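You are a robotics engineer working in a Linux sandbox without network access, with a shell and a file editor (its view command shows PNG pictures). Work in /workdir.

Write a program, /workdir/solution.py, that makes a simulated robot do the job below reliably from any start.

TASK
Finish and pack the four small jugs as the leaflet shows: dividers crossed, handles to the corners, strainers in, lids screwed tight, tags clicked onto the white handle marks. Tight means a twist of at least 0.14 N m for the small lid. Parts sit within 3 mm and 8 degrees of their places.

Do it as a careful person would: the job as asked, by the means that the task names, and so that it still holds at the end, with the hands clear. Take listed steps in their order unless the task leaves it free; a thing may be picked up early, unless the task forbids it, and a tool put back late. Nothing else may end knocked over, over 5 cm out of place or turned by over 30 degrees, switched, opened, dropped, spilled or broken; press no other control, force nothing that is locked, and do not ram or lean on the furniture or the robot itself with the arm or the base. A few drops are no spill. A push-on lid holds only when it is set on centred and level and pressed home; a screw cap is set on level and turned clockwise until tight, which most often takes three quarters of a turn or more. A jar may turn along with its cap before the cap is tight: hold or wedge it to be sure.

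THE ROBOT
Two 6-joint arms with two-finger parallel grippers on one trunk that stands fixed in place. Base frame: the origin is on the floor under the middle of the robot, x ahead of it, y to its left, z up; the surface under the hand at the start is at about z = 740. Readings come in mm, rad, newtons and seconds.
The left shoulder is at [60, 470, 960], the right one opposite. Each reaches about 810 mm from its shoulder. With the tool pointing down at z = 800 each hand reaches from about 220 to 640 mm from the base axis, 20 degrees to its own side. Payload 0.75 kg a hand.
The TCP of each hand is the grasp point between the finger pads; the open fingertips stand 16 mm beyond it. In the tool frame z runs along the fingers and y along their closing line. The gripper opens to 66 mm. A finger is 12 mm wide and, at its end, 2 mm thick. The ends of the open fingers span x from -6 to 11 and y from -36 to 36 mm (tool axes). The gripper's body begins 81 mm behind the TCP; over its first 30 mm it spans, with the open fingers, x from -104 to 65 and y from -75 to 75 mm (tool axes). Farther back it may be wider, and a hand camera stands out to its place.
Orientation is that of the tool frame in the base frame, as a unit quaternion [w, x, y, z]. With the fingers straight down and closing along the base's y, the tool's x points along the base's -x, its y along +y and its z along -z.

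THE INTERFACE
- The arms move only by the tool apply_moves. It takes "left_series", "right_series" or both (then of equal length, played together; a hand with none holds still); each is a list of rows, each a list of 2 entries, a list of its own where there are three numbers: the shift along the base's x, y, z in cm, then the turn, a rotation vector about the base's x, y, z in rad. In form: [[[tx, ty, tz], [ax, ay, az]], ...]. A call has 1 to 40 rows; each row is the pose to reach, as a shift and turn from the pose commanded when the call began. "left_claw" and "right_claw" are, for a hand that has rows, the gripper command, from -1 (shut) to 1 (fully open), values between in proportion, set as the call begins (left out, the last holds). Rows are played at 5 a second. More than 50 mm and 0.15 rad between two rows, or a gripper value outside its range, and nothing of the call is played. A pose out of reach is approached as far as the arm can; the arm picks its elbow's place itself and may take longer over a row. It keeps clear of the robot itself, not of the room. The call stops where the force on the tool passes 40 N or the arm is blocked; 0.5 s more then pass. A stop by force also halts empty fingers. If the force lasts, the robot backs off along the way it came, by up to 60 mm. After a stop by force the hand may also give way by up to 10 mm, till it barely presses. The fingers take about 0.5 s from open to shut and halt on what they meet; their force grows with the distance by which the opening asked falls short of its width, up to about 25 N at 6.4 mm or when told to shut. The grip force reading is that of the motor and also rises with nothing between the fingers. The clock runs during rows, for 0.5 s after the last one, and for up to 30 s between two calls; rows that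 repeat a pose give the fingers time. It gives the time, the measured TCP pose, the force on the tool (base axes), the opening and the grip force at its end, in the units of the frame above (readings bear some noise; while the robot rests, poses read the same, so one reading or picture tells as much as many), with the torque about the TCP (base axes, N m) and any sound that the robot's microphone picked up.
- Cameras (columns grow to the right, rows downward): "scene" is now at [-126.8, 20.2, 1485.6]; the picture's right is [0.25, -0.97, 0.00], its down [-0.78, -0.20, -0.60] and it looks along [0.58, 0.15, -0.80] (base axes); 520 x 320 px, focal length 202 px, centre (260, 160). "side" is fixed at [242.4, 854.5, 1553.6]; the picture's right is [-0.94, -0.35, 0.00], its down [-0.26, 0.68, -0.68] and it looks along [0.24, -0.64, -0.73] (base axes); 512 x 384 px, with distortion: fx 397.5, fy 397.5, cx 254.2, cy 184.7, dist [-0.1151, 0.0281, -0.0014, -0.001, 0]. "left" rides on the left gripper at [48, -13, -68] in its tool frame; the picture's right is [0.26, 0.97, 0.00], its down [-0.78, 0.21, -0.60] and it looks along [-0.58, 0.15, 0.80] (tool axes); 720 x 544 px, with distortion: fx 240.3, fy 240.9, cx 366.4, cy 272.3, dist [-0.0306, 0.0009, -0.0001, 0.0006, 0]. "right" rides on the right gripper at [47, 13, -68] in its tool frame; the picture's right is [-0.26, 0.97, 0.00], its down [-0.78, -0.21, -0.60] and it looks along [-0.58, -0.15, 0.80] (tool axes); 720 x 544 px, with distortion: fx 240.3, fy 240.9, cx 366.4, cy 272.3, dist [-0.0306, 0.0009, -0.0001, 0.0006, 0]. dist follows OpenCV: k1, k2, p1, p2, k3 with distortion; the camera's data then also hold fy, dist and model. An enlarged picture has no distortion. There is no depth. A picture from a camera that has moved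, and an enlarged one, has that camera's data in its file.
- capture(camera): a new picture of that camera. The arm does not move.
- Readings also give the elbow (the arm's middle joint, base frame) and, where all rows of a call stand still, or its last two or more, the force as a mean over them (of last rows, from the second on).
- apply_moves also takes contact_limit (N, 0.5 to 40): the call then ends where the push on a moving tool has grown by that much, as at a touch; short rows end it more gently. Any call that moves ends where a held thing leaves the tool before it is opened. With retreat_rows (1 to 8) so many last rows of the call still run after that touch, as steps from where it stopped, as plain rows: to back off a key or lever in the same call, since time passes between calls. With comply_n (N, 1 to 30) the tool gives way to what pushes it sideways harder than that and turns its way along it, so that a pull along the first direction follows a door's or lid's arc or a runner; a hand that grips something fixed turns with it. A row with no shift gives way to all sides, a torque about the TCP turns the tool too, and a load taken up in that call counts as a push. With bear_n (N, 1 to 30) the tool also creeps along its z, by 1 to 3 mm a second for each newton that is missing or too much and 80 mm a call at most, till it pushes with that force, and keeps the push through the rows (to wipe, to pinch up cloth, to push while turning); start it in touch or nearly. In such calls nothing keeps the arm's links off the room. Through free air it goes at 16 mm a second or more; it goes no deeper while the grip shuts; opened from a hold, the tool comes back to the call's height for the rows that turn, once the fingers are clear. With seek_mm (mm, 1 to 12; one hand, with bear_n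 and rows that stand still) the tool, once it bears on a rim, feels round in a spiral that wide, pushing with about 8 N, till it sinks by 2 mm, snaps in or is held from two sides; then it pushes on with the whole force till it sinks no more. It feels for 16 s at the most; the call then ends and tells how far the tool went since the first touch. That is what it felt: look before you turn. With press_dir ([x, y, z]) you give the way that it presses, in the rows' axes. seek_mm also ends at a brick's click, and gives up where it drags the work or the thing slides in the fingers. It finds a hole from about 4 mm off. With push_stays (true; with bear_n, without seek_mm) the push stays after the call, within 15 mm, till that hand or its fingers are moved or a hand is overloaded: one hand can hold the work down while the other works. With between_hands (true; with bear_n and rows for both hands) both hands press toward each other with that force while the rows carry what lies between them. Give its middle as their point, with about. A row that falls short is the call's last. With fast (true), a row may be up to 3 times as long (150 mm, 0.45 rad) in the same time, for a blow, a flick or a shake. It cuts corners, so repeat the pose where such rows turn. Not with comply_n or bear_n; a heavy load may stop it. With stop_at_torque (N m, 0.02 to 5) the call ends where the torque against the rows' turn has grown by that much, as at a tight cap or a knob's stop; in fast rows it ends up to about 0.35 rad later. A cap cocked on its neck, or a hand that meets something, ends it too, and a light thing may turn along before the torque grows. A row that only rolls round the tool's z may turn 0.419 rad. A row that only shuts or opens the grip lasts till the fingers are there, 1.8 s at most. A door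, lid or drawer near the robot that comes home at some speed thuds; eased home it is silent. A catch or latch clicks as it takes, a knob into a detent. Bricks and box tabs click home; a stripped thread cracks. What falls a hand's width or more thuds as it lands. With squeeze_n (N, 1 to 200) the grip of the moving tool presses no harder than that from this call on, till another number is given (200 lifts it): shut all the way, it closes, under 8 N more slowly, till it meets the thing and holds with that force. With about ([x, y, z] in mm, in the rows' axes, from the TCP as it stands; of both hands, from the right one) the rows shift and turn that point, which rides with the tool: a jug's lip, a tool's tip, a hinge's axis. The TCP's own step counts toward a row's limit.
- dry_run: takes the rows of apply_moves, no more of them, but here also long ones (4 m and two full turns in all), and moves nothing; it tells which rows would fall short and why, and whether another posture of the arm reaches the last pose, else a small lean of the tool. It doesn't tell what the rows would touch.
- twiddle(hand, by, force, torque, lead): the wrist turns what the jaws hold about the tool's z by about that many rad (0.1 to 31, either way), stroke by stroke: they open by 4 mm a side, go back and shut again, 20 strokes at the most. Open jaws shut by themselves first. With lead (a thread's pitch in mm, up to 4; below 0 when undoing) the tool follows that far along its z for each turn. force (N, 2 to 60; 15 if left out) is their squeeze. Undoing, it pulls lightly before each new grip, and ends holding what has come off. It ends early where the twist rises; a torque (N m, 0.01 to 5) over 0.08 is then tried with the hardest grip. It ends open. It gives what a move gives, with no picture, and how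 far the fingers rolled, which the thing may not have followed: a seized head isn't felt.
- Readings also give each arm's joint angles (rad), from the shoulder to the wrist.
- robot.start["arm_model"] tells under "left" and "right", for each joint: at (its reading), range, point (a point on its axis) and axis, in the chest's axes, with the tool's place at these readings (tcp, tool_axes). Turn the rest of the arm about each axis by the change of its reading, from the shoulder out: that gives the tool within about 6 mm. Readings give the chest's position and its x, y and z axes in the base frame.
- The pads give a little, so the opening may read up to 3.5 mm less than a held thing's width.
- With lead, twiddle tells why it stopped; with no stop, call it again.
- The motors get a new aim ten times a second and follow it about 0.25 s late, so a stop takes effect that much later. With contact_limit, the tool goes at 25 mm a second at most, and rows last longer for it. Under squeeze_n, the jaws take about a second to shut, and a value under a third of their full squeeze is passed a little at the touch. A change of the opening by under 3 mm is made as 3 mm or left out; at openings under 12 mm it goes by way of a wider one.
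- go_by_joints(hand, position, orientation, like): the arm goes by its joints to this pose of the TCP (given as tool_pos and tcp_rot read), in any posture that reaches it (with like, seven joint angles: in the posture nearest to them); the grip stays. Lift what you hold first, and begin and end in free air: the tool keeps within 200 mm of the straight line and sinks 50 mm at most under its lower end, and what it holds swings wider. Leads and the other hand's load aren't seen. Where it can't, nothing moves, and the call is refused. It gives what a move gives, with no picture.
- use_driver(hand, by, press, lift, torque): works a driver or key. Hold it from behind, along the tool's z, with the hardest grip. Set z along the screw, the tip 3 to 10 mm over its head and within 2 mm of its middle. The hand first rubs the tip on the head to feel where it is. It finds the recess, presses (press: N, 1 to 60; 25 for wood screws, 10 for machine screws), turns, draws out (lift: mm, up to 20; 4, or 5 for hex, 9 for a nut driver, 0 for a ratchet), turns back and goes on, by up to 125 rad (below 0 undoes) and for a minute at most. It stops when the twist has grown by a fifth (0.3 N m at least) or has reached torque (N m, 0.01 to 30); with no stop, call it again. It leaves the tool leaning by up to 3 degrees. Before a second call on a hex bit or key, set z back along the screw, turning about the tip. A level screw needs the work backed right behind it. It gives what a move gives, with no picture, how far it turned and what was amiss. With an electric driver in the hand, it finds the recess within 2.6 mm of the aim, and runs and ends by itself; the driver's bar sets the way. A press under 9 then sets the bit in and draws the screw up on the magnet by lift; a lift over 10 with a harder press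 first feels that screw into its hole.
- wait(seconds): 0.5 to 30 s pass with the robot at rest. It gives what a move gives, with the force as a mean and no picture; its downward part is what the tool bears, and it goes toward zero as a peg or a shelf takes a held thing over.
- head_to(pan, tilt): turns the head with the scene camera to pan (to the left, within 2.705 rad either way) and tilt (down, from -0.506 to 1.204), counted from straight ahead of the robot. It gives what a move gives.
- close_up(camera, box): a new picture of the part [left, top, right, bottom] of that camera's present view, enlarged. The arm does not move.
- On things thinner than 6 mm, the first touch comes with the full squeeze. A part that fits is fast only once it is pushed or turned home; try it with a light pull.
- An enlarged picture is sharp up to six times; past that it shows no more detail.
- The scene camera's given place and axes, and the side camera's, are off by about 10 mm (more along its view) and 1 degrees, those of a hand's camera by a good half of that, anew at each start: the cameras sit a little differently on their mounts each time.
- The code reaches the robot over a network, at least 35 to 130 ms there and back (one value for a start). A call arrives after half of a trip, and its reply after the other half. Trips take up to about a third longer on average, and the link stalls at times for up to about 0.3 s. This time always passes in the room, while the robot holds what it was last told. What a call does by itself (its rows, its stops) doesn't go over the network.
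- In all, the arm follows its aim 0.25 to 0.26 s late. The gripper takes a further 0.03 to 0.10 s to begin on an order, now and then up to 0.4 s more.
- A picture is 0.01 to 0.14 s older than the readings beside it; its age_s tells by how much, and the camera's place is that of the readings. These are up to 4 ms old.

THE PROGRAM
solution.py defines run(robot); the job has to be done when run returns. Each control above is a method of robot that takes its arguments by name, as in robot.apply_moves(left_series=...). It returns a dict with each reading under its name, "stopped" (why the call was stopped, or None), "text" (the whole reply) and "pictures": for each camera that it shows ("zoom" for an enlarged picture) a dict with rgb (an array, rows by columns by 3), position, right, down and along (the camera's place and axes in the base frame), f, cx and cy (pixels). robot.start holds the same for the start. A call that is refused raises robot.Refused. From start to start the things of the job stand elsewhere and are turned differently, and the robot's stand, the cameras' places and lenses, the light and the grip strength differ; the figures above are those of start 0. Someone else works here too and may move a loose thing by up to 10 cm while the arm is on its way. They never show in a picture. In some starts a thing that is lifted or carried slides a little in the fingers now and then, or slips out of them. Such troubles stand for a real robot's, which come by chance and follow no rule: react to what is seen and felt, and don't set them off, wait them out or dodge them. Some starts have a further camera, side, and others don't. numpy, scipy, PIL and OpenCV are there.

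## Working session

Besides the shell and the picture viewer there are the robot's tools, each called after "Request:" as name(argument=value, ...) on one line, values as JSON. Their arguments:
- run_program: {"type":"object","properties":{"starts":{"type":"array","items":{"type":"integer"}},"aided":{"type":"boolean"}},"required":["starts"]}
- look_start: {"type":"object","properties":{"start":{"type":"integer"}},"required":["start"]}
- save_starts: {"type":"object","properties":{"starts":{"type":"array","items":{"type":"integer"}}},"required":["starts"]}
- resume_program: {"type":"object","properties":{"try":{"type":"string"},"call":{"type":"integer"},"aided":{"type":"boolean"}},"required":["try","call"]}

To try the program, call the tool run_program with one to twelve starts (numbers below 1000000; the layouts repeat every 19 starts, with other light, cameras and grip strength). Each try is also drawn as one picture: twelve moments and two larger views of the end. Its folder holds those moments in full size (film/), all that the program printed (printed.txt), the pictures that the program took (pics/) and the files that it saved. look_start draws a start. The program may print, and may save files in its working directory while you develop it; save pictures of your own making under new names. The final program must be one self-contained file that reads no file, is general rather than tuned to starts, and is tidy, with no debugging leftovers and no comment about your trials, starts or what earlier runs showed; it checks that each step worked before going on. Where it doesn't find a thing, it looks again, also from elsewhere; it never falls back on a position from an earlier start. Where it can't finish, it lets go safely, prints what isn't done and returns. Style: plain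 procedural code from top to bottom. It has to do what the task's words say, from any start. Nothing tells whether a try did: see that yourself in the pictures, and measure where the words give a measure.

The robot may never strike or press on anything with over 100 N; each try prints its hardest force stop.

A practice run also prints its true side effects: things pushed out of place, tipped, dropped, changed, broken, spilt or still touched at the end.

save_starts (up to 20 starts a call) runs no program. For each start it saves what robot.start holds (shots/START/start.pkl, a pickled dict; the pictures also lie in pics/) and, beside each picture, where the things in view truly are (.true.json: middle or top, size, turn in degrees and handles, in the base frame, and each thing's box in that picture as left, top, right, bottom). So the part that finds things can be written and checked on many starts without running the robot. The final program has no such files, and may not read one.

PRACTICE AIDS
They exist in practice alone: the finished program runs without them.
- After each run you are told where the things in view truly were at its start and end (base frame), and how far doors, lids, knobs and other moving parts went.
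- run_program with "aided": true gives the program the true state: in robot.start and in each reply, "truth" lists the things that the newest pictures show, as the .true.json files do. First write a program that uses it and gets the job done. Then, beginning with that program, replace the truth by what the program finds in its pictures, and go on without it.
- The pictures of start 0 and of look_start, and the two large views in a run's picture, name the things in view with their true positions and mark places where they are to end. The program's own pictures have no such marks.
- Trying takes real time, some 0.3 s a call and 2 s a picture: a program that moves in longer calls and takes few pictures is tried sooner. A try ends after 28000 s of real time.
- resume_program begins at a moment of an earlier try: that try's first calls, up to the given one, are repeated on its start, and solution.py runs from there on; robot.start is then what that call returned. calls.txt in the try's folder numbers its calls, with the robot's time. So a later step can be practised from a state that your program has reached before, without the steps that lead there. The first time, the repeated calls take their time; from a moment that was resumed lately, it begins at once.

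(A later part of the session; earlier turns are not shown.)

```bash
cd /workdir && ls && wc -l src/*.py dev/*.py && cat mk.py && cat src/10_arm.py
```

```text
dev
lg.sh
lg2.sh
lt.sh
mk.py
mont.py
pics
runs
shots
solution.py
src
start0
sv.py
tr.py
   350 src/10_arm.py
   149 src/20_camera.py
   251 src/30_edges.py
   154 src/40_shapes.py
    68 src/45_find.py
    52 src/50_calibrate.py
   112 src/55_space.py
   152 src/58_locate.py
   173 src/60_grasp.py
    64 src/65_relay.py
    58 src/70_dividers.py
    41 src/72_jugs.py
    25 src/74_strainers.py
    92 src/76_lids.py
    11 dev/a1.py
    57 dev/dbg.py
    71 dev/dims.py
    19 dev/e1.py
    10 dev/e10.py
    29 dev/e11.py
    21 dev/e12.py
    11 dev/e13.py
    12 dev/e2.py
    33 dev/e3.py
    13 dev/e4.py
    11 dev/e5.py
     8 dev/e6.py
     9 dev/e7.py
     9 dev/e8.py
    10 dev/e9.py
    34 dev/fing.py
    12 dev/fr.py
     9 dev/fr2.py
    54 dev/kin.py
    39 dev/kin2.py
    64 dev/lib0.py
    16 dev/off.py
    19 dev/sel.py
    25 dev/sel2.py
    72 dev/sfm.py
    41 dev/shape.py
    14 dev/t1.py
     6 dev/t2.py
    14 dev/t3.py
    21 dev/u.py
  2515 total
#!/usr/bin/env python
"""mk.py main.py [checkpoint.pkl] : dev build;  mk.py final : final build"""
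import sys,glob,base64,pickle,re
src=''.join(open(f).read() for f in sorted(glob.glob('src/*.py')))
if sys.argv[1]=='final':
    out=''.join(l for l in src.splitlines(True) if not l.rstrip().endswith('# DBG'))
else:
    out=src+open('dev/dbg.py').read()
    if len(sys.argv)>2:
        b=open(sys.argv[2],'rb').read(); out+='_RESUME=%r\n'%base64.b64encode(b).decode(); print('resume at call',pickle.loads(b)['call'])
    out+=open(sys.argv[1]).read()
compile(out,'solution.py','exec'); open('solution.py','w').write(out); print(len(out.splitlines()),'lines')
"""Packs four small jugs into their display carton as the leaflet shows.

Lengths are in mm, poses are 4 x 4 matrices in the base frame, and angles are in
degrees except for joint angles, which are in rad.
"""
import itertools

import cv2
import numpy as np
from scipy.spatial import ConvexHull, cKDTree
from scipy.spatial.transform import Rotation

TABLE = 740.0
HANDS = ("left", "right")
UP = np.array([0.0, 0.0, 1.0])

# Everything that is known at present: the robot, its last reply, the arms and the things.
world = {}


class Trouble(Exception):
    """A step did not work."""


# ---------------------------------------------------------------- poses

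def shift(x=0.0, y=0.0, z=0.0):
    pose = np.eye(4)
    pose[:3, 3] = x, y, z
    return pose


def turn(axis, degrees):
    """A turn about the axis "x", "y" or "z"."""
    i, j = {"x": (1, 2), "y": (2, 0), "z": (0, 1)}[axis]
    c, s = np.cos(np.radians(degrees)), np.sin(np.radians(degrees))
    pose = np.eye(4)
    pose[i, i], pose[i, j], pose[j, i], pose[j, j] = c, -s, s, c
    return pose


def twist(six):
    """The pose of a shift (mm) and a rotation vector (degrees)."""
    pose = shift(*six[:3])
    pose[:3, :3] = cv2.Rodrigues(np.radians(np.asarray(six[3:], float)))[0]
    return pose


def untwist(pose):
    return np.r_[pose[:3, 3], np.degrees(Rotation.from_matrix(pose[:3, :3]).as_rotvec())]


def inverse(pose):
    back = np.eye(4)
    back[:3, :3] = pose[:3, :3].T
    back[:3, 3] = -pose[:3, :3].T @ pose[:3, 3]
    return back


def carry(pose, points):
    return np.asarray(points, float) @ pose[:3, :3].T + pose[:3, 3]


def nudged(pose, six):
    """The pose shifted and turned about its own origin, along the base's axes."""
    out = pose.copy()
    out[:3, :3] = twist(six)[:3, :3] @ pose[:3, :3]
    out[:3, 3] += six[:3]
    return out


def between(start, end):
    """The nudge that takes one pose to another."""
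    angle = Rotation.from_matrix(end[:3, :3] @ start[:3, :3].T).as_rotvec()
    return np.r_[end[:3, 3] - start[:3, 3], np.degrees(angle)]


def standing(x, y, z, yaw):
    return shift(x, y, z) @ turn("z", yaw)


def yaw_of(pose):
    return np.degrees(np.arctan2(pose[1, 0], pose[0, 0]))


def tilt_of(pose):
    return np.degrees(np.arccos(min(1.0, abs(pose[2, 2]))))


def wrapped(degrees, period=360.0):
    return (degrees + period / 2) % period - period / 2


def unit(vectors):
    return vectors / np.maximum(np.linalg.norm(vectors, axis=-1, keepdims=True), 1e-9)


def pointing(point, yaw, lean=0.0, toward=0.0):
    """A tool pose: fingers down, turned by yaw, then leaning toward a compass heading."""
    return (shift(*point) @ turn("z", toward) @ turn("y", -lean) @ turn("z", yaw - toward)
            @ turn("y", 180))


# ---------------------------------------------------------------- kinematics

UPPER_ARM = np.array([59.6, 0.0, 300.0])
FOREARM, HAND_LENGTH = 300.0, 199.7
JOINT_SIGNS = {"left": np.array([-1, 1, 1, -1, 1, -1]), "right": np.ones(6)}
CAMERA_SEAT = {"left": (47.55, -12.55, -67.5), "right": (47.55, 12.55, -67.5)}
JOINT_LOW = np.radians([-170, -100, 27, -100, 12, -170])
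JOINT_HIGH = np.radians([170, 67, 170, 100, 122, 170])


def chain(hand, joints):
    """A point on each joint's axis, the axes, and the tool's pose."""
    links = (None, None, UPPER_ARM, (0, 0, FOREARM), None, None)
    frame = shift(*world[hand]["shoulder"])
    points, axes = [], []
    for axis, link, angle in zip("zyyzyz", links, np.degrees(joints)):
        if link is not None:
            frame = frame @ shift(*link)
        frame = frame @ turn(axis, angle)
        points.append(frame[:3, 3])
        axes.append(frame[:3, "xyz".index(axis)])
    return np.array(points), np.array(axes), frame @ shift(z=HAND_LENGTH)


def jacobian(hand, joints, point):
    """Shift of a point that rides on the tool, and the tool's turn (rad), for each joint."""
    points, axes, _ = chain(hand, joints)
    return np.r_[np.cross(axes, point - points).T, axes.T]


def joints_for(hand, pose):
    """The joint angles of a tool pose; out of reach, the arm is stretched toward it."""
    wrist = pose[:3, 3] - HAND_LENGTH * pose[:3, 2] - world[hand]["shoulder"]
    upper, crank = np.linalg.norm(UPPER_ARM), np.arctan2(UPPER_ARM[0], UPPER_ARM[2])
    cosine = (wrist @ wrist - upper ** 2 - FOREARM ** 2) / (2 * upper * FOREARM)
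    bend = np.arccos(np.clip(cosine, -1, 1))
    heading = np.arctan2(wrist[1], wrist[0])
    lift = (np.arctan2(np.hypot(*wrist[:2]), wrist[2])
            - np.arctan2(FOREARM * np.sin(bend), upper + FOREARM * np.cos(bend)))
    rest = (turn("z", np.degrees(heading)) @ turn("y", np.degrees(lift + bend))).T @ pose
    return np.array([heading, lift - crank, bend + crank, np.arctan2(rest[1, 2], rest[0, 2]),
                     np.arccos(np.clip(rest[2, 2], -1, 1)), np.arctan2(rest[2, 1], -rest[2, 0])])


def leeway(hand, pose):
    """How far (degrees) the tightest joint is from its limit; below zero, out of reach."""
    joints = joints_for(hand, pose)
    return np.degrees(min((joints - JOINT_LOW).min(), (JOINT_HIGH - joints).min()))


def bearing(hand, point):
    away = np.asarray(point[:2]) - world[hand]["shoulder"][:2]
    return np.degrees(np.arctan2(away[1], away[0]))


def read_pose(hand):
    reply = world["reply"]
    pose = shift(*reply[hand + "_tool_pos"])
    pose[:3, :3] = Rotation.from_quat(np.roll(reply[hand + "_tcp_rot"], -1)).as_matrix()
    return pose


def read_joints(hand):
    """The joint readings, blended with the finer reading of the tool's place."""
    joints = np.array(world["reply"][hand + "_joint angles"])[[0, 1, 3, 4, 5, 6]] * JOINT_SIGNS[hand]
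    pose = chain(hand, joints)[2]
    miss = between(pose, read_pose(hand))
    weight = np.array([4, 4, 4, 800, 800, 800])
    slope = jacobian(hand, joints, pose[:3, 3]) * weight[:, None]
    pull = slope.T @ (np.r_[miss[:3], np.radians(miss[3:])] * weight)
    return joints + np.linalg.solve(slope.T @ slope + 1e6 * np.eye(6), pull)


def joints_now(hand):
    return read_joints(hand) + world[hand]["zero"]


def tool(hand):
    """Where the tool truly is."""
    return chain(hand, joints_now(hand))[2]


def gap(hand):
    return world["reply"][hand + "_finger_gap"]


def set_up(robot):
    world.clear()
    world.update(robot=robot, reply=robot.start, things=[])
    for hand in HANDS:
        shoulder = np.add(robot.start["arm_model"][hand]["point"][1], robot.start["chest position"])
        arm = world[hand] = {"shoulder": np.round(shoulder), "zero": np.zeros(6), "bias": np.zeros(6),
                             "way": np.zeros(6), "held": None, "aim": read_pose(hand)}
        camera = given_pose(robot.start["pictures"][hand])
        arm["mount"] = inverse(tool(hand)) @ camera
        arm["mount"][:3, 3] = CAMERA_SEAT[hand]
        arm["given mount"], arm["lens"] = arm["mount"], lens_of(robot.start["pictures"][hand])
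        arm["given offset"] = shift(*(carry(tool(hand), CAMERA_SEAT[hand]) - camera[:3, 3]))


# ---------------------------------------------------------------- motion

def friction(hand, joints):
    """The middle and half width (rad) of the band in which each joint rests off its command."""
    points, axes, pose = chain(hand, joints)
    out = np.cross(axes[1], UP)
    masses = 0.83 * points[2] + 0.57 * points[3] + 0.6 * carry(pose, (-15, 0, -90))
    load = 9.81e-3 * (masses - 2.0 * points[1]) @ out
    middle = np.radians([0, 0.18 * load, 0.3, 0, 0.1, 0]) + world[hand]["bias"]
    return middle, np.radians([0.09, 0.05 + 0.11 * abs(load), 0.35, 0.1, 0.1, 0.05])


def command(hand, joints, way):
    """The commanded pose that brings the joints to these angles; way: where in its band each one is."""
    middle, half = friction(hand, joints)
    return chain(hand, joints - world[hand]["zero"] - middle + half * way)[2]


def learn(hand, moved):
    """Sets the friction bands to what the readings show; moved: each joint's last move."""
    arm = world[hand]
    middle, half = friction(hand, joints_now(hand))
    lag = read_joints(hand) - joints_for(hand, arm["aim"])
    arm["way"] = np.where(np.abs(moved) > np.radians(0.12), np.sign(moved), np.clip((middle - lag) / half, -1, 1))
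    arm["bias"] += lag - middle + half * arm["way"]


def play(hand, aims, **options):
    """Sends commanded poses to the robot as rows."""
    arm = world[hand]
    rows = []
    for aim in aims:
        step = between(arm["aim"], aim)
        rows.append([list(step[:3] / 10), list(np.radians(step[3:]))])
    if "claw" in options:
        options[hand + "_claw"] = options.pop("claw")
    world["reply"] = world["robot"].apply_moves(**{hand + "_series": rows}, **options)
    arm["aim"] = aims[-1]
    if arm["held"]:
        arm["held"]["pose"] = tool(hand) @ arm["held"]["grasp"]
    trace("play", hand, len(rows), options)  # DBG
    if world["reply"]["stopped"]:
        arm["aim"] = read_pose(hand)
        arm["way"], arm["bias"] = np.zeros(6), np.zeros(6)
    return world["reply"]["stopped"]


def drive(hand, aims, **options):
    """Plays commanded poses in calls of allowed rows; gives the reason if it was stopped."""
    last, rows = world[hand]["aim"], []
    for aim in aims:
        step = between(last, aim)
        count = int(max(np.linalg.norm(step[:3]) / 48, np.linalg.norm(step[3:]) / 8.3)) + 1
        rows += [nudged(last, step * k / count) for k in range(1, count + 1)]
        last = aim
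    for _ in range(len(rows)):
        far = [np.linalg.norm(between(world[hand]["aim"], row)[3:]) > 160 for row in rows[:40]]
        count = far.index(True) if any(far) else len(far)
        stopped = play(hand, rows[:count], **options)
        rows = rows[count:]
        if stopped or not rows:
            return stopped


def follow(hand, poses, **options):
    """Takes the tool through free air along poses, with commands that make up for weight and friction."""
    last, way, aims = joints_now(hand), world[hand]["way"], []
    run = np.zeros(6)
    for pose in poses:
        joints = joints_for(hand, pose)
        if joints[2] < np.radians(18):
            raise Trouble("a place is out of the %s hand's reach" % hand)
        run = np.where((joints - last) * run >= 0, run, 0) + joints - last
        way = np.clip(way + (joints - last) / np.radians(0.25), -1, 1)
        aims.append(command(hand, joints, way))
        last = joints
    stopped = drive(hand, aims + aims[-1:], **options)
    if stopped:
        raise Trouble("the %s arm was stopped: %s" % (hand, stopped))
    learn(hand, run * (np.abs(run) > np.radians(0.7)))


def line(start, end, step=25.0):
    """Tool poses along the straight way between two poses."""
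    way = between(start, end)
    count = int(max(np.linalg.norm(way[:3]) / step, np.linalg.norm(way[3:]) / min(7, step / 2))) + 1
    return [nudged(start, way * k / count) for k in range(1, count + 1)]


def arc(hand, start, end):
    """Tool poses between two poses: the wrist goes straight, and the tool turns about the vertical."""
    joints = np.degrees(joints_for(hand, end) - joints_for(hand, start))
    whole = end[:3, :3] @ start[:3, :3].T
    yaw = np.degrees(np.arctan2(whole[1, 0] - whole[0, 1], whole[0, 0] + whole[1, 1]))
    yaw = joints[0] - joints[5] + wrapped(yaw - joints[0] + joints[5])
    lean = between(start, turn("z", -yaw) @ end)[3:]
    first, last = (carry(pose, (0, 0, -HAND_LENGTH)) for pose in (start, end))
    count = int(max(np.linalg.norm(last - first) / 30, (abs(yaw) + np.linalg.norm(lean)) / 7)) + 1
    poses = []
    for share in np.linspace(0, 1, count + 1)[1:]:
        pose = turn("z", share * yaw) @ nudged(start, np.r_[0, 0, 0, share * lean])
        pose[:3, 3] = first + share * (last - first) + HAND_LENGTH * pose[:3, 2]
        poses.append(pose)
    return poses


def go(hand, pose, step=25.0, **options):
    follow(hand, line(tool(hand), pose, step), **options)


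def servo(hand, pose, point=(0, 0, 0), rows=2):
    """One fine step toward a pose; the wrist stands in for small reversals of the shoulder and elbow."""
    arm, joints = world[hand], joints_now(hand)
    change = joints_for(hand, pose) - joints
    slope = jacobian(hand, joints, carry(pose, point)) * np.array([1, 1, 0.25, 50, 50, 50])[:, None]
    free, wanted = np.ones(6, bool), slope @ change
    for _ in range(2):
        free &= ~((change * arm["way"] < 0) & (np.abs(change) < np.radians([0, 0.7, 0.9, 0, 0, 0])))
        change = np.zeros(6)
        change[free] = np.linalg.lstsq(slope[:, free], wanted, rcond=None)[0]
    change *= np.abs(change) > np.radians(0.02)
    way = np.where(change * arm["way"] < 0.4 * np.abs(change), 0.4 * np.sign(change), arm["way"])
    stopped = drive(hand, line(arm["aim"], command(hand, joints + change, way), 8) + [command(hand, joints + change, way)] * (rows - 1))
    if stopped:
        raise Trouble("the %s arm was stopped: %s" % (hand, stopped))
    learn(hand, joints_now(hand) - joints)
    miss = between(tool(hand) @ shift(*point), pose @ shift(*point))
    trace("servo", "miss", miss, "asked", np.degrees(change), "got", np.degrees(joints_now(hand) - joints), "way", arm["way"])  # DBG
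    return miss


def settle(hand, pose, within=0.7, point=(0, 0, 0), tries=8, level=4.0):
    """Corrects the arm till a point of the tool is within so many mm, sideways and in level, of where the pose has it."""
    for _ in range(tries):
        now = tool(hand) @ shift(*point)
        miss = between(now, pose @ shift(*point))
        if np.hypot(*miss[:2]) < within and abs(miss[2]) < level and np.linalg.norm(miss[3:]) < 1.5:
            return True
        share = 0.7 if np.hypot(*miss[:2]) < 2.5 else 0.9
        servo(hand, nudged(now, share * miss) @ shift(*-np.array(point)), point)
    return False


def grip(hand, opening, **options):
    """Sets the fingers to an opening (mm) while the arm holds still."""
    play(hand, [world[hand]["aim"]] * 4, claw=np.clip(opening / 33 - 1, -1, 1), **options)
    return gap(hand)
```

```bash
cd /workdir && cat src/20_camera.py src/30_edges.py
```

```text
# ---------------------------------------------------------------- pictures

def given_pose(picture):
    """The camera's pose as the robot tells it: x to the right, y down, z along the view."""
    pose = shift(*picture["position"])
    axes = np.c_[picture["right"], picture["down"], picture["along"]]
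    pose[:3, :3] = Rotation.from_matrix(axes).as_matrix()
    return pose


def project(view, points, pose=None):
    """Pixels of points in the base frame; nan for those behind or far beside the camera."""
    seen = carry(inverse(view["pose"] if pose is None else pose), points)
    flat = seen[..., :2] / np.maximum(seen[..., 2:], 1e-6)
    square = np.minimum((flat ** 2).sum(-1, keepdims=True), 10.0)
    k1, k2, p1, p2, _ = view["dist"]
    bent = (flat * (1 + k1 * square + k2 * square ** 2 + 2 * flat @ [[p2], [p1]]) + square * [p2, p1])
    return np.where(square < 6, bent * view["focus"] + view["centre"], np.nan)


def sight(view, pixels):
    """Directions of pixels in the camera's own axes."""
    flat = (np.asarray(pixels, float).reshape(-1, 2) - view["centre"]) / view["focus"]
    flat = cv2.undistortPoints(flat[:, None], np.eye(3), view["dist"])[:, 0]
    return unit(np.c_[flat, np.ones(len(flat))])


def at_height(view, pixels, z):
    """The points at a height that the pixels show."""
    rays = sight(view, pixels) @ view["pose"][:3, :3].T
    eye = view["pose"][:3, 3]
    return eye + rays * (z - eye[2]) / np.minimum(rays[:, 2:], -1e-3)


def lens_of(picture):
    return {"focus": np.array([picture["f"], picture.get("fy", picture["f"])]),
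            "centre": np.array([picture["cx"], picture["cy"]]) - 0.5,
            "dist": np.array(picture.get("dist", np.zeros(5)), float),
            "size": np.array(picture["rgb"].shape[1::-1])}


def view_of(camera, picture):
    """A picture with the true pose of its camera."""
    view = dict(lens_of(picture), camera=camera, rgb=picture["rgb"])
    view["tools"] = {hand: tool(hand) for hand in HANDS}
    view["gaps"] = {hand: gap(hand) for hand in HANDS}
    if camera in HANDS:
        arm = world[camera]
        view["joints"] = joints_for(camera, arm["given offset"] @ given_pose(picture) @ inverse(arm["given mount"]))
        view["tools"][camera] = chain(camera, view["joints"] + arm["zero"])[2]
        view["pose"] = view["tools"][camera] @ arm["mount"]
    else:
        view["pose"] = given_pose(picture) @ world.get("head error", np.eye(4))
    view["given"] = given_pose(picture)  # DBG
    keep(view)  # DBG
    return view


def look(camera, points=None):
    """A new view; given points, it is enlarged as far as they all stay in it."""
    if points is not None:
        lens = world[camera]["lens"]
        pixels = np.clip(np.nan_to_num(project(lens, points, tool(camera) @ world[camera]["mount"])), 0, lens["size"])
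        half = lens["size"] / 2 * max(0.25, (np.ptp(pixels, axis=0) / lens["size"]).max())
        if half[0] < 0.4 * lens["size"][0]:
            middle = np.clip((pixels.min(0) + pixels.max(0)) / 2, half, lens["size"] - half)
            corners = [int(value) for value in np.r_[middle - half, middle + half]]
            return view_of(camera, world["robot"].close_up(camera=camera, box=corners)["pictures"]["zoom"])
    return view_of(camera, world["robot"].capture(camera=camera)["pictures"][camera])


# ---------------------------------------------------------------- calibration of the arms

def spots(view):
    """Distinct spots of a hand camera's picture, away from the dark fingers."""
    dark = (cv2.blur(view["rgb"], (5, 5)).max(2) < 60).astype(np.uint8)
    dark = cv2.dilate(cv2.morphologyEx(dark, cv2.MORPH_OPEN, np.ones((7, 7))), np.ones((13, 13)))
    grey = cv2.cvtColor(view["rgb"], cv2.COLOR_RGB2GRAY)
    finder = cv2.SIFT_create(1200, contrastThreshold=0.015, enable_precise_upscale=True)
    points, marks = finder.detectAndCompute(grey, 1 - dark)
    return (sight(view, [point.pt for point in points]), np.array([point.size for point in points]),
            np.sqrt(marks / marks.sum(1, keepdims=True)))


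def matched_rays(views):
    """Pairs of rays that show the same spot in two views, with the views' numbers and a weight."""
    found = [spots(view) for view in views]
    pairs = []
    for (i, (rays_a, size_a, marks_a)), (j, (rays_b, size_b, marks_b)) in itertools.combinations(enumerate(found), 2):
        unlike = 1 - marks_a @ marks_b.T
        best, two = unlike.argmin(1), np.partition(unlike, 1, axis=1)
        good = two[:, 0] < 0.6 * two[:, 1]
        if views[i]["camera"] == views[j]["camera"]:
            good &= np.linalg.norm(rays_a - rays_b[best], axis=1) > 0.015
        if good.sum() < 12:
            continue
        a, b = rays_a[good], rays_b[best[good]]
        agree = cv2.findEssentialMat(a[:, :2] / a[:, 2:], b[:, :2] / b[:, 2:], np.eye(3), cv2.RANSAC, 0.99, 0.005)[1]
        if agree is not None and agree.sum() >= 12:
            size = np.maximum(size_a[good], size_b[best[good]])
            pairs.append((i, j, *(x[agree[:, 0] > 0] for x in (a, b, 1 / np.maximum(1, size / 5)))))
    return pairs


def adjust_arms(views, known):
    """Finds each joint's zero and each hand camera's mount, so that matched rays meet.

    known: for each hand, the information matrix of its mount.
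    """
    pairs = matched_rays(views)
    spread = np.r_[np.tile([1.5, 1.5, 1.5, 3, 1.5, 2, 6, 6, 6, 0.6, 0.6, 0.6], 2), np.full(6 * len(views), 0.06)]
    prior, errors = np.diag(spread ** -2.0), np.zeros(len(spread))
    prior[6:12, 6:12] += known["left"]
    prior[18:24, 18:24] += known["right"]
    for blur in np.maximum(0.08 * 0.7 ** np.arange(22), 0.0025):
        poses, slopes = [], []
        for k, view in enumerate(views):
            hand = view["camera"]
            own, jitter = 12 * HANDS.index(hand), 24 + 6 * k
            joints = view["joints"] + np.radians(errors[own:own + 6] + errors[jitter:jitter + 6])
            held = chain(hand, joints)[2]
            pose = held @ twist(errors[own + 6:own + 12]) @ world[hand]["mount"]
            slope = np.zeros((6, len(errors)))
            slope[:, own:own + 6] = slope[:, jitter:jitter + 6] = np.radians(jacobian(hand, joints, pose[:3, 3]))
            slope[:3, own + 6:own + 9] = held[:3, :3]
            slope[:3, own + 9:own + 12] = np.radians(np.cross(held[:3, :3].T, pose[:3, 3] - held[:3, 3]).T)
            slope[3:, own + 9:own + 12] = np.radians(held[:3, :3])
            poses.append(pose)
            slopes.append(slope)
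        normal, pull, fitting = prior.copy(), prior @ errors, 0
        for i, j, a, b, trust in pairs:
            a, b = a @ poses[i][:3, :3].T, b @ poses[j][:3, :3].T
            base = poses[j][:3, 3] - poses[i][:3, 3]
            across, by_a, by_b = np.cross(a, b), np.cross(base, a), np.cross(b, base)
            scale = np.sqrt((by_a ** 2 + by_b ** 2).sum(1)) / trust
            miss = across @ base / scale
            across -= np.outer(across @ base, base) / (base @ base)
            slope = np.c_[-across, np.cross(a, by_b), across, np.cross(b, by_a)] / scale[:, None]
            weight = 0.3 / (blur * (1 + (miss / blur) ** 2)) ** 2
            both = np.r_[slopes[i], slopes[j]]
            normal += both.T @ (slope.T * weight @ slope) @ both
            pull += both.T @ (slope.T @ (weight * miss))
            fitting += np.sum(np.abs(miss) < blur)
        errors -= np.linalg.solve(normal, pull)
    trace("arms", fitting, sum(len(p[2]) for p in pairs), errors[:24], errors[24:].std())  # DBG
    world["cov"] = np.linalg.inv(normal)[:24, :24]  # DBG
    return errors[:24].reshape(2, 12), fitting


# ---------------------------------------------------------------- fitting outlines to pictures

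# For each kind of edge, the ways in which the colour inside may differ from that outside.
BRIGHTER, YELLOWER, GREYER = (0.58, 0.58, 0.58), (0.15, 0.65, -0.75), (-0.75, 0.45, 0.48)
DARKER, REDDER, BLUER = (-0.58, -0.58, -0.58), (0.8, -0.45, -0.4), (-0.1, -0.6, 0.8)
EDGE_KINDS = {"dark": (DARKER, DARKER), "bright": (BRIGHTER, BRIGHTER), "card": (YELLOWER, YELLOWER),
              "card top": (BRIGHTER, YELLOWER), "grey": (GREYER, GREYER), "grey top": (BRIGHTER, GREYER),
              "pink": ((0.8, 0.4, 0.45), BLUER), "red": (REDDER, REDDER), "any": (BRIGHTER, DARKER),
              "yellow": ((0.5, 0.35, -0.8), YELLOWER)}


def edge(points, along, outward, kind):
    """Rows of an outline: point, direction, the way out of the thing, and the two colour steps."""
    points = np.atleast_2d(points)
    return np.column_stack([np.broadcast_to(part, points.shape)
                            for part in (points, along, outward, *EDGE_KINDS[kind])])


def segment(start, end, outward, kind, spacing):
    start, end = np.array(start, float), np.array(end, float)
    count = max(1, int(round(np.linalg.norm(end - start) / spacing)))
    return edge(start + np.outer((np.arange(count) + 0.5) / count, end - start), unit(end - start), outward, kind)


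def polygon(corners, kind, spacing, outward=1):
    """The edges of a level face whose corners go round anticlockwise."""
    corners = np.array(corners, float)
    return np.concatenate([segment(a, b, outward * unit(np.cross(b - a, UP)), kind, spacing)
                           for a, b in zip(corners, np.roll(corners, -1, 0))])


def rectangle(x, y, z):
    return [(x[0], y[0], z), (x[1], y[0], z), (x[1], y[1], z), (x[0], y[1], z)]


def radial(degrees):
    angles = np.radians(np.atleast_1d(degrees))
    return np.column_stack([np.cos(angles), np.sin(angles), 0 * angles])


def circle(radius, z, degrees, kind, outward=(1, 0)):
    """Points of a level circle; outward is given as its radial and upward part."""
    out = radial(degrees)
    return edge(radius * out + z * UP, np.cross(UP, out), outward[0] * out + outward[1] * UP, kind)


def flanks(profile, eye, kind, spacing):
    """The two side outlines of a turned shape, given as (z, radius) pairs."""
    profile = np.array(profile, float)
    z = np.arange(profile[0, 0] + spacing / 2, profile[-1, 0], spacing)
    radius = np.interp(z, *profile.T)
    slope = (np.interp(z + 1, *profile.T) - np.interp(z - 1, *profile.T)) / 2
    cosine = (radius + slope * (eye[2] - z)) / max(np.hypot(*eye[:2]), 1e-3)
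    shown = np.abs(cosine) < 0.97
    z, radius, slope = z[shown, None], radius[shown, None], slope[shown, None]
    rows = []
    for side in (1, -1):
        out = radial(np.degrees(np.arctan2(eye[1], eye[0]) + side * np.arccos(cosine[shown])))
        points, normal = radius * out + z * UP, out - slope * UP
        rows.append(edge(points, unit(np.cross(normal, points - eye)), normal, kind))
    return np.concatenate(rows)


def moved(pose, rows):
    return np.column_stack([carry(pose, rows[:, :3]), rows[:, 3:6] @ pose[:3, :3].T,
                            rows[:, 6:9] @ pose[:3, :3].T, rows[:, 9:]])


def hull(points):
    """A convex solid: its planes, and the corners of its faces."""
    skin = ConvexHull(np.array(points, float))
    return np.unique(skin.equations.round(4), axis=0), skin.points[skin.simplices]


def dotted(solids, spacing):
    """Points all over the surfaces of solids."""
    faces = np.concatenate([solid[1] for solid in solids])
    dots = [faces.reshape(-1, 3)]
    for face in faces:
        count = int(1.5 * np.linalg.norm(face - np.roll(face, 1, 0), axis=1).max() / spacing) + 1
        a, b = np.array(np.triu_indices(count + 1)) / count
        dots.append(np.c_[a, b - a, 1 - b] @ face)
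    dots = np.concatenate(dots)
    return dots[np.unique((dots / spacing).round() @ (1, 1e3, 1e6), return_index=True)[1]]


def box(low, high):
    return hull(list(itertools.product(*zip(low, high))))


def turned(*profile, angles=range(0, 360, 20)):
    """A convex solid with a profile of (z, radius) pairs."""
    return hull(np.concatenate([radius * radial(angles) + z * UP for z, radius in profile]))


def blocked(solids, pose, eye, points, grown):
    """Which lines of sight meet one of the solids, these being grown by so many mm."""
    eye, way = carry(inverse(pose), eye), (points - eye) @ pose[:3, :3]
    end = 1 - 0.5 / np.linalg.norm(way, axis=1)
    hit = np.zeros(len(points), bool)
    for planes, _ in solids:
        closing = way @ planes[:, :3].T + 1e-9
        crossing = (grown - planes[:, :3] @ eye - planes[:, 3]) / closing
        enter = np.where(closing < 0, crossing, 0).max(1)
        hit |= enter < np.minimum(np.where(closing > 0, crossing, 1).min(1), end)
    return hit


def pose_in(view, thing):
    """Where a thing was when the picture was taken; a held thing rides with its hand."""
    for hand in HANDS:
        if world[hand]["held"] is thing:
            return view["tools"][hand] @ thing["grasp"]
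    return thing["pose"]


def in_sight(view, thing, pose, points):
    """Which points of a thing are in the picture, and hidden neither by things nor by the fingers."""
    eye = view["pose"][:3, 3]
    pixels = project(view, points)
    shown = ((pixels > 4) & (pixels < view["size"] - 5)).all(1)
    if thing["kind"] == "fingers":
        return shown
    for other in world["things"]:
        if other is not thing:
            shown &= ~blocked(SOLIDS[other["kind"]], pose_in(view, other), eye, points, -0.3)
    for hand in HANDS:
        for solids, place in hand_solids(view["tools"][hand], view["gaps"][hand], hand != view["camera"]):
            shown &= ~blocked(solids, place, eye, points, 0.5)
    return shown & ~blocked(SOLIDS[thing["kind"]], pose, eye, points, -0.8)


def drawn(view, thing, pose):
    """The part of a thing's outline that shows in a view, in the thing's own frame."""
    eye = carry(inverse(pose), view["pose"][:3, 3])
    rows = finger_outline(view["gaps"][view["camera"]]) if thing["kind"] == "fingers" else OUTLINES[thing["kind"]](eye)
    return rows[in_sight(view, thing, pose, carry(pose, rows[:, :3]))]


def in_picture(view, rows):
    """Pixels of an outline, and the directions in the picture that lead out of the thing."""
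    pixels = project(view, rows[:, :3])
    along = unit(project(view, rows[:, :3] + 0.2 * rows[:, 3:6]) - pixels)
    across = along[:, ::-1] * [1, -1]
    outward = project(view, rows[:, :3] + 0.2 * rows[:, 6:9]) - pixels
    return pixels, across * np.where((across * outward).sum(1, keepdims=True) < 0, -1, 1)


def colour_slopes(view, blur):
    """How the colours change to the right and downward, relative to the brightness around."""
    if ("slopes", blur) not in view:
        rgb = view["rgb"].astype(np.float32)
        level = cv2.GaussianBlur(rgb.mean(2), (0, 0), 6 + 2 * blur)[..., None] + 40
        rgb = cv2.GaussianBlur(rgb, (0, 0), blur)
        view["slopes", blur] = [cv2.Sobel(rgb, -1, dx, 1 - dx) * ((0.6 + blur) / 4) / level for dx in (1, 0)]
    return view["slopes", blur]


def slopes_at(view, pixels, blur):
    where = np.nan_to_num(pixels, nan=-9).astype(np.float32)
    return [cv2.remap(slope, where, None, cv2.INTER_LINEAR) for slope in colour_slopes(view, blur)]


def edge_strength(view, pixels, across, rows, blur):
    """For pixels (outline point, trial, 2), the size of a colour step of the right kind and direction."""
    right, down = slopes_at(view, pixels, blur)
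    x, y = across[..., :1].astype(np.float32), across[..., 1:].astype(np.float32)
    step, sideways = -(right * x + down * y), right * y - down * x
    size = np.sqrt((step ** 2).sum(-1))
    kind = (step @ rows[:, 9:].reshape(-1, 2, 3).transpose(0, 2, 1).astype(np.float32)).max(-1)
    straight = size ** 2 / (size ** 2 + (sideways ** 2).sum(-1) + 1e-5)
    return size, np.clip(5 * (kind / (size + 1e-4) - 0.1), 0, 1) * straight ** 2


def nearest_edges(view, rows, reach):
    """For each outline point, how far out (pixels) the best fitting edge lies, and how sure that is."""
    pixels, across = in_picture(view, rows)
    offsets = np.arange(-np.ceil(reach) - 1, np.ceil(reach) + 1.1, 0.5)
    size, fitting = edge_strength(view, pixels[:, None] + offsets[:, None] * across[:, None], across[:, None], rows, 0.8)
    peak = (size[:, 2:-2] >= size[:, 1:-3]) & (size[:, 2:-2] > size[:, 3:-1])
    sure = (fitting * np.clip((size - 0.02) / (size + 0.05), 0, 1))[:, 2:-2] * peak
    best = (sure * np.exp(-(offsets[2:-2] / reach) ** 2)).argmax(1)
    each = np.arange(len(rows))
    before, at, after = (size[each, best + k] for k in (0, 2, 4))
    finer = np.clip(0.5 * (before - after) / np.minimum(before - 2 * at + after, -1e-6), -0.5, 0.5)
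    return pixels, across, offsets[best + 2] + finer, sure[each, best]


def fit(views, thing, spread, reach=4.0):
    """Fits a thing's pose to the edges in the views.

    spread: how unsure its shift (mm) and turn (degrees) are; reach: how far to look for edges (mm).
    Gives the nudge, its information matrix and the share of the outline that was found.
    """
    prior = np.diag(np.array(spread, float) ** -2)
    nudge = np.zeros(6)
    for share in (1, 1, 0.7, 0.5, 0.35, 0.25, 0.2, 0.2):
        matches = []
        for view in views:
            pose = nudged(pose_in(view, thing), nudge)
            rows = drawn(view, thing, pose)
            if len(rows) > 3:
                scale = view["focus"][0] / np.median(np.linalg.norm(carry(pose, rows[:, :3]) - view["pose"][:3, 3], axis=1))
                near = max(reach * share * scale, 1.5, 0.6 * scale)
                pixels, across, offset, sure = nearest_edges(view, moved(pose, rows), near)
                steps = [project(view, carry(nudged(pose, 0.1 * one), rows[:, :3])) for one in np.eye(6)]
                slope = np.nan_to_num(np.column_stack([((step - pixels) * across).sum(1) / 0.1 for step in steps]))
                matches.append(np.column_stack([slope, offset, sure, np.full((len(rows), 2), (near, max(0.5, 0.25 * scale)))]))
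        if not matches:
            return np.zeros(6), 0 * prior, 0.0
        slope, (offset, sure, near, noise) = np.concatenate(matches)[:, :6], np.concatenate(matches)[:, 6:].T
        change = np.zeros(6)
        for narrowing in (1, 0.6, 0.4, 0.4):
            weight = 0.3 * sure / noise ** 2 / (1 + ((offset - slope @ change) / (narrowing * near)) ** 2) ** 2
            information = slope.T * weight @ slope
            change = np.linalg.solve(information + prior, slope.T @ (weight * offset) - prior @ nudge)
        nudge += change
    found = (sure > 0.15) & (np.abs(offset - slope @ change) < 0.7 * near)
    trace("fit", thing["kind"], [v.get("n") for v in views], nudge, "sd", np.sqrt(np.diag(np.linalg.inv(information + prior))), "found %d/%d" % (found.sum(), len(found)))  # DBG
    return nudge, information, found.sum() / max(len(found), 15)


def scores(view, thing, pose, shifts, blur):
    """How well the outline fits when the pose is shifted by each of the shifts."""
    rows = moved(pose, drawn(view, thing, pose))
    if len(rows) < 8:
        return np.zeros(len(shifts))
    rows = rows[::len(rows) // 100 + 1]
    across = in_picture(view, rows)[1]
    size, fitting = edge_strength(view, project(view, rows[:, None, :3] + shifts), across[:, None], rows, blur)
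    return (fitting * size / (size + 0.12)).sum(0) / max(len(rows), 20)


def search(views, thing, reach, yaws=(0,), step=1.5):
    """The nudge within reach (mm) and the given turns that fits a thing's outline best, and its score."""
    grid = np.arange(-np.ceil(reach / step), np.ceil(reach / step) + 1) * step
    shifts = np.array([(x, y, 0) for x in grid for y in grid if np.hypot(x, y) <= reach + step / 2])
    best = (np.zeros(6), -1.0)
    for yaw in yaws:
        total = 0
        for view in views:
            pose = pose_in(view, thing) @ turn("z", yaw)
            scale = view["focus"][0] / np.linalg.norm(pose[:3, 3] - view["pose"][:3, 3])
            total = total + scores(view, thing, pose, shifts, max(0.8, round(0.4 * step * scale)))
        total = total / len(views) * (1 - 0.1 * (shifts ** 2).sum(1) / reach ** 2)
        if total.max() > best[1]:
            best = (np.r_[shifts[total.argmax()], 0, 0, yaw], total.max())
    trace("search", thing["kind"], best[0], float(best[1]))  # DBG
    return best
```

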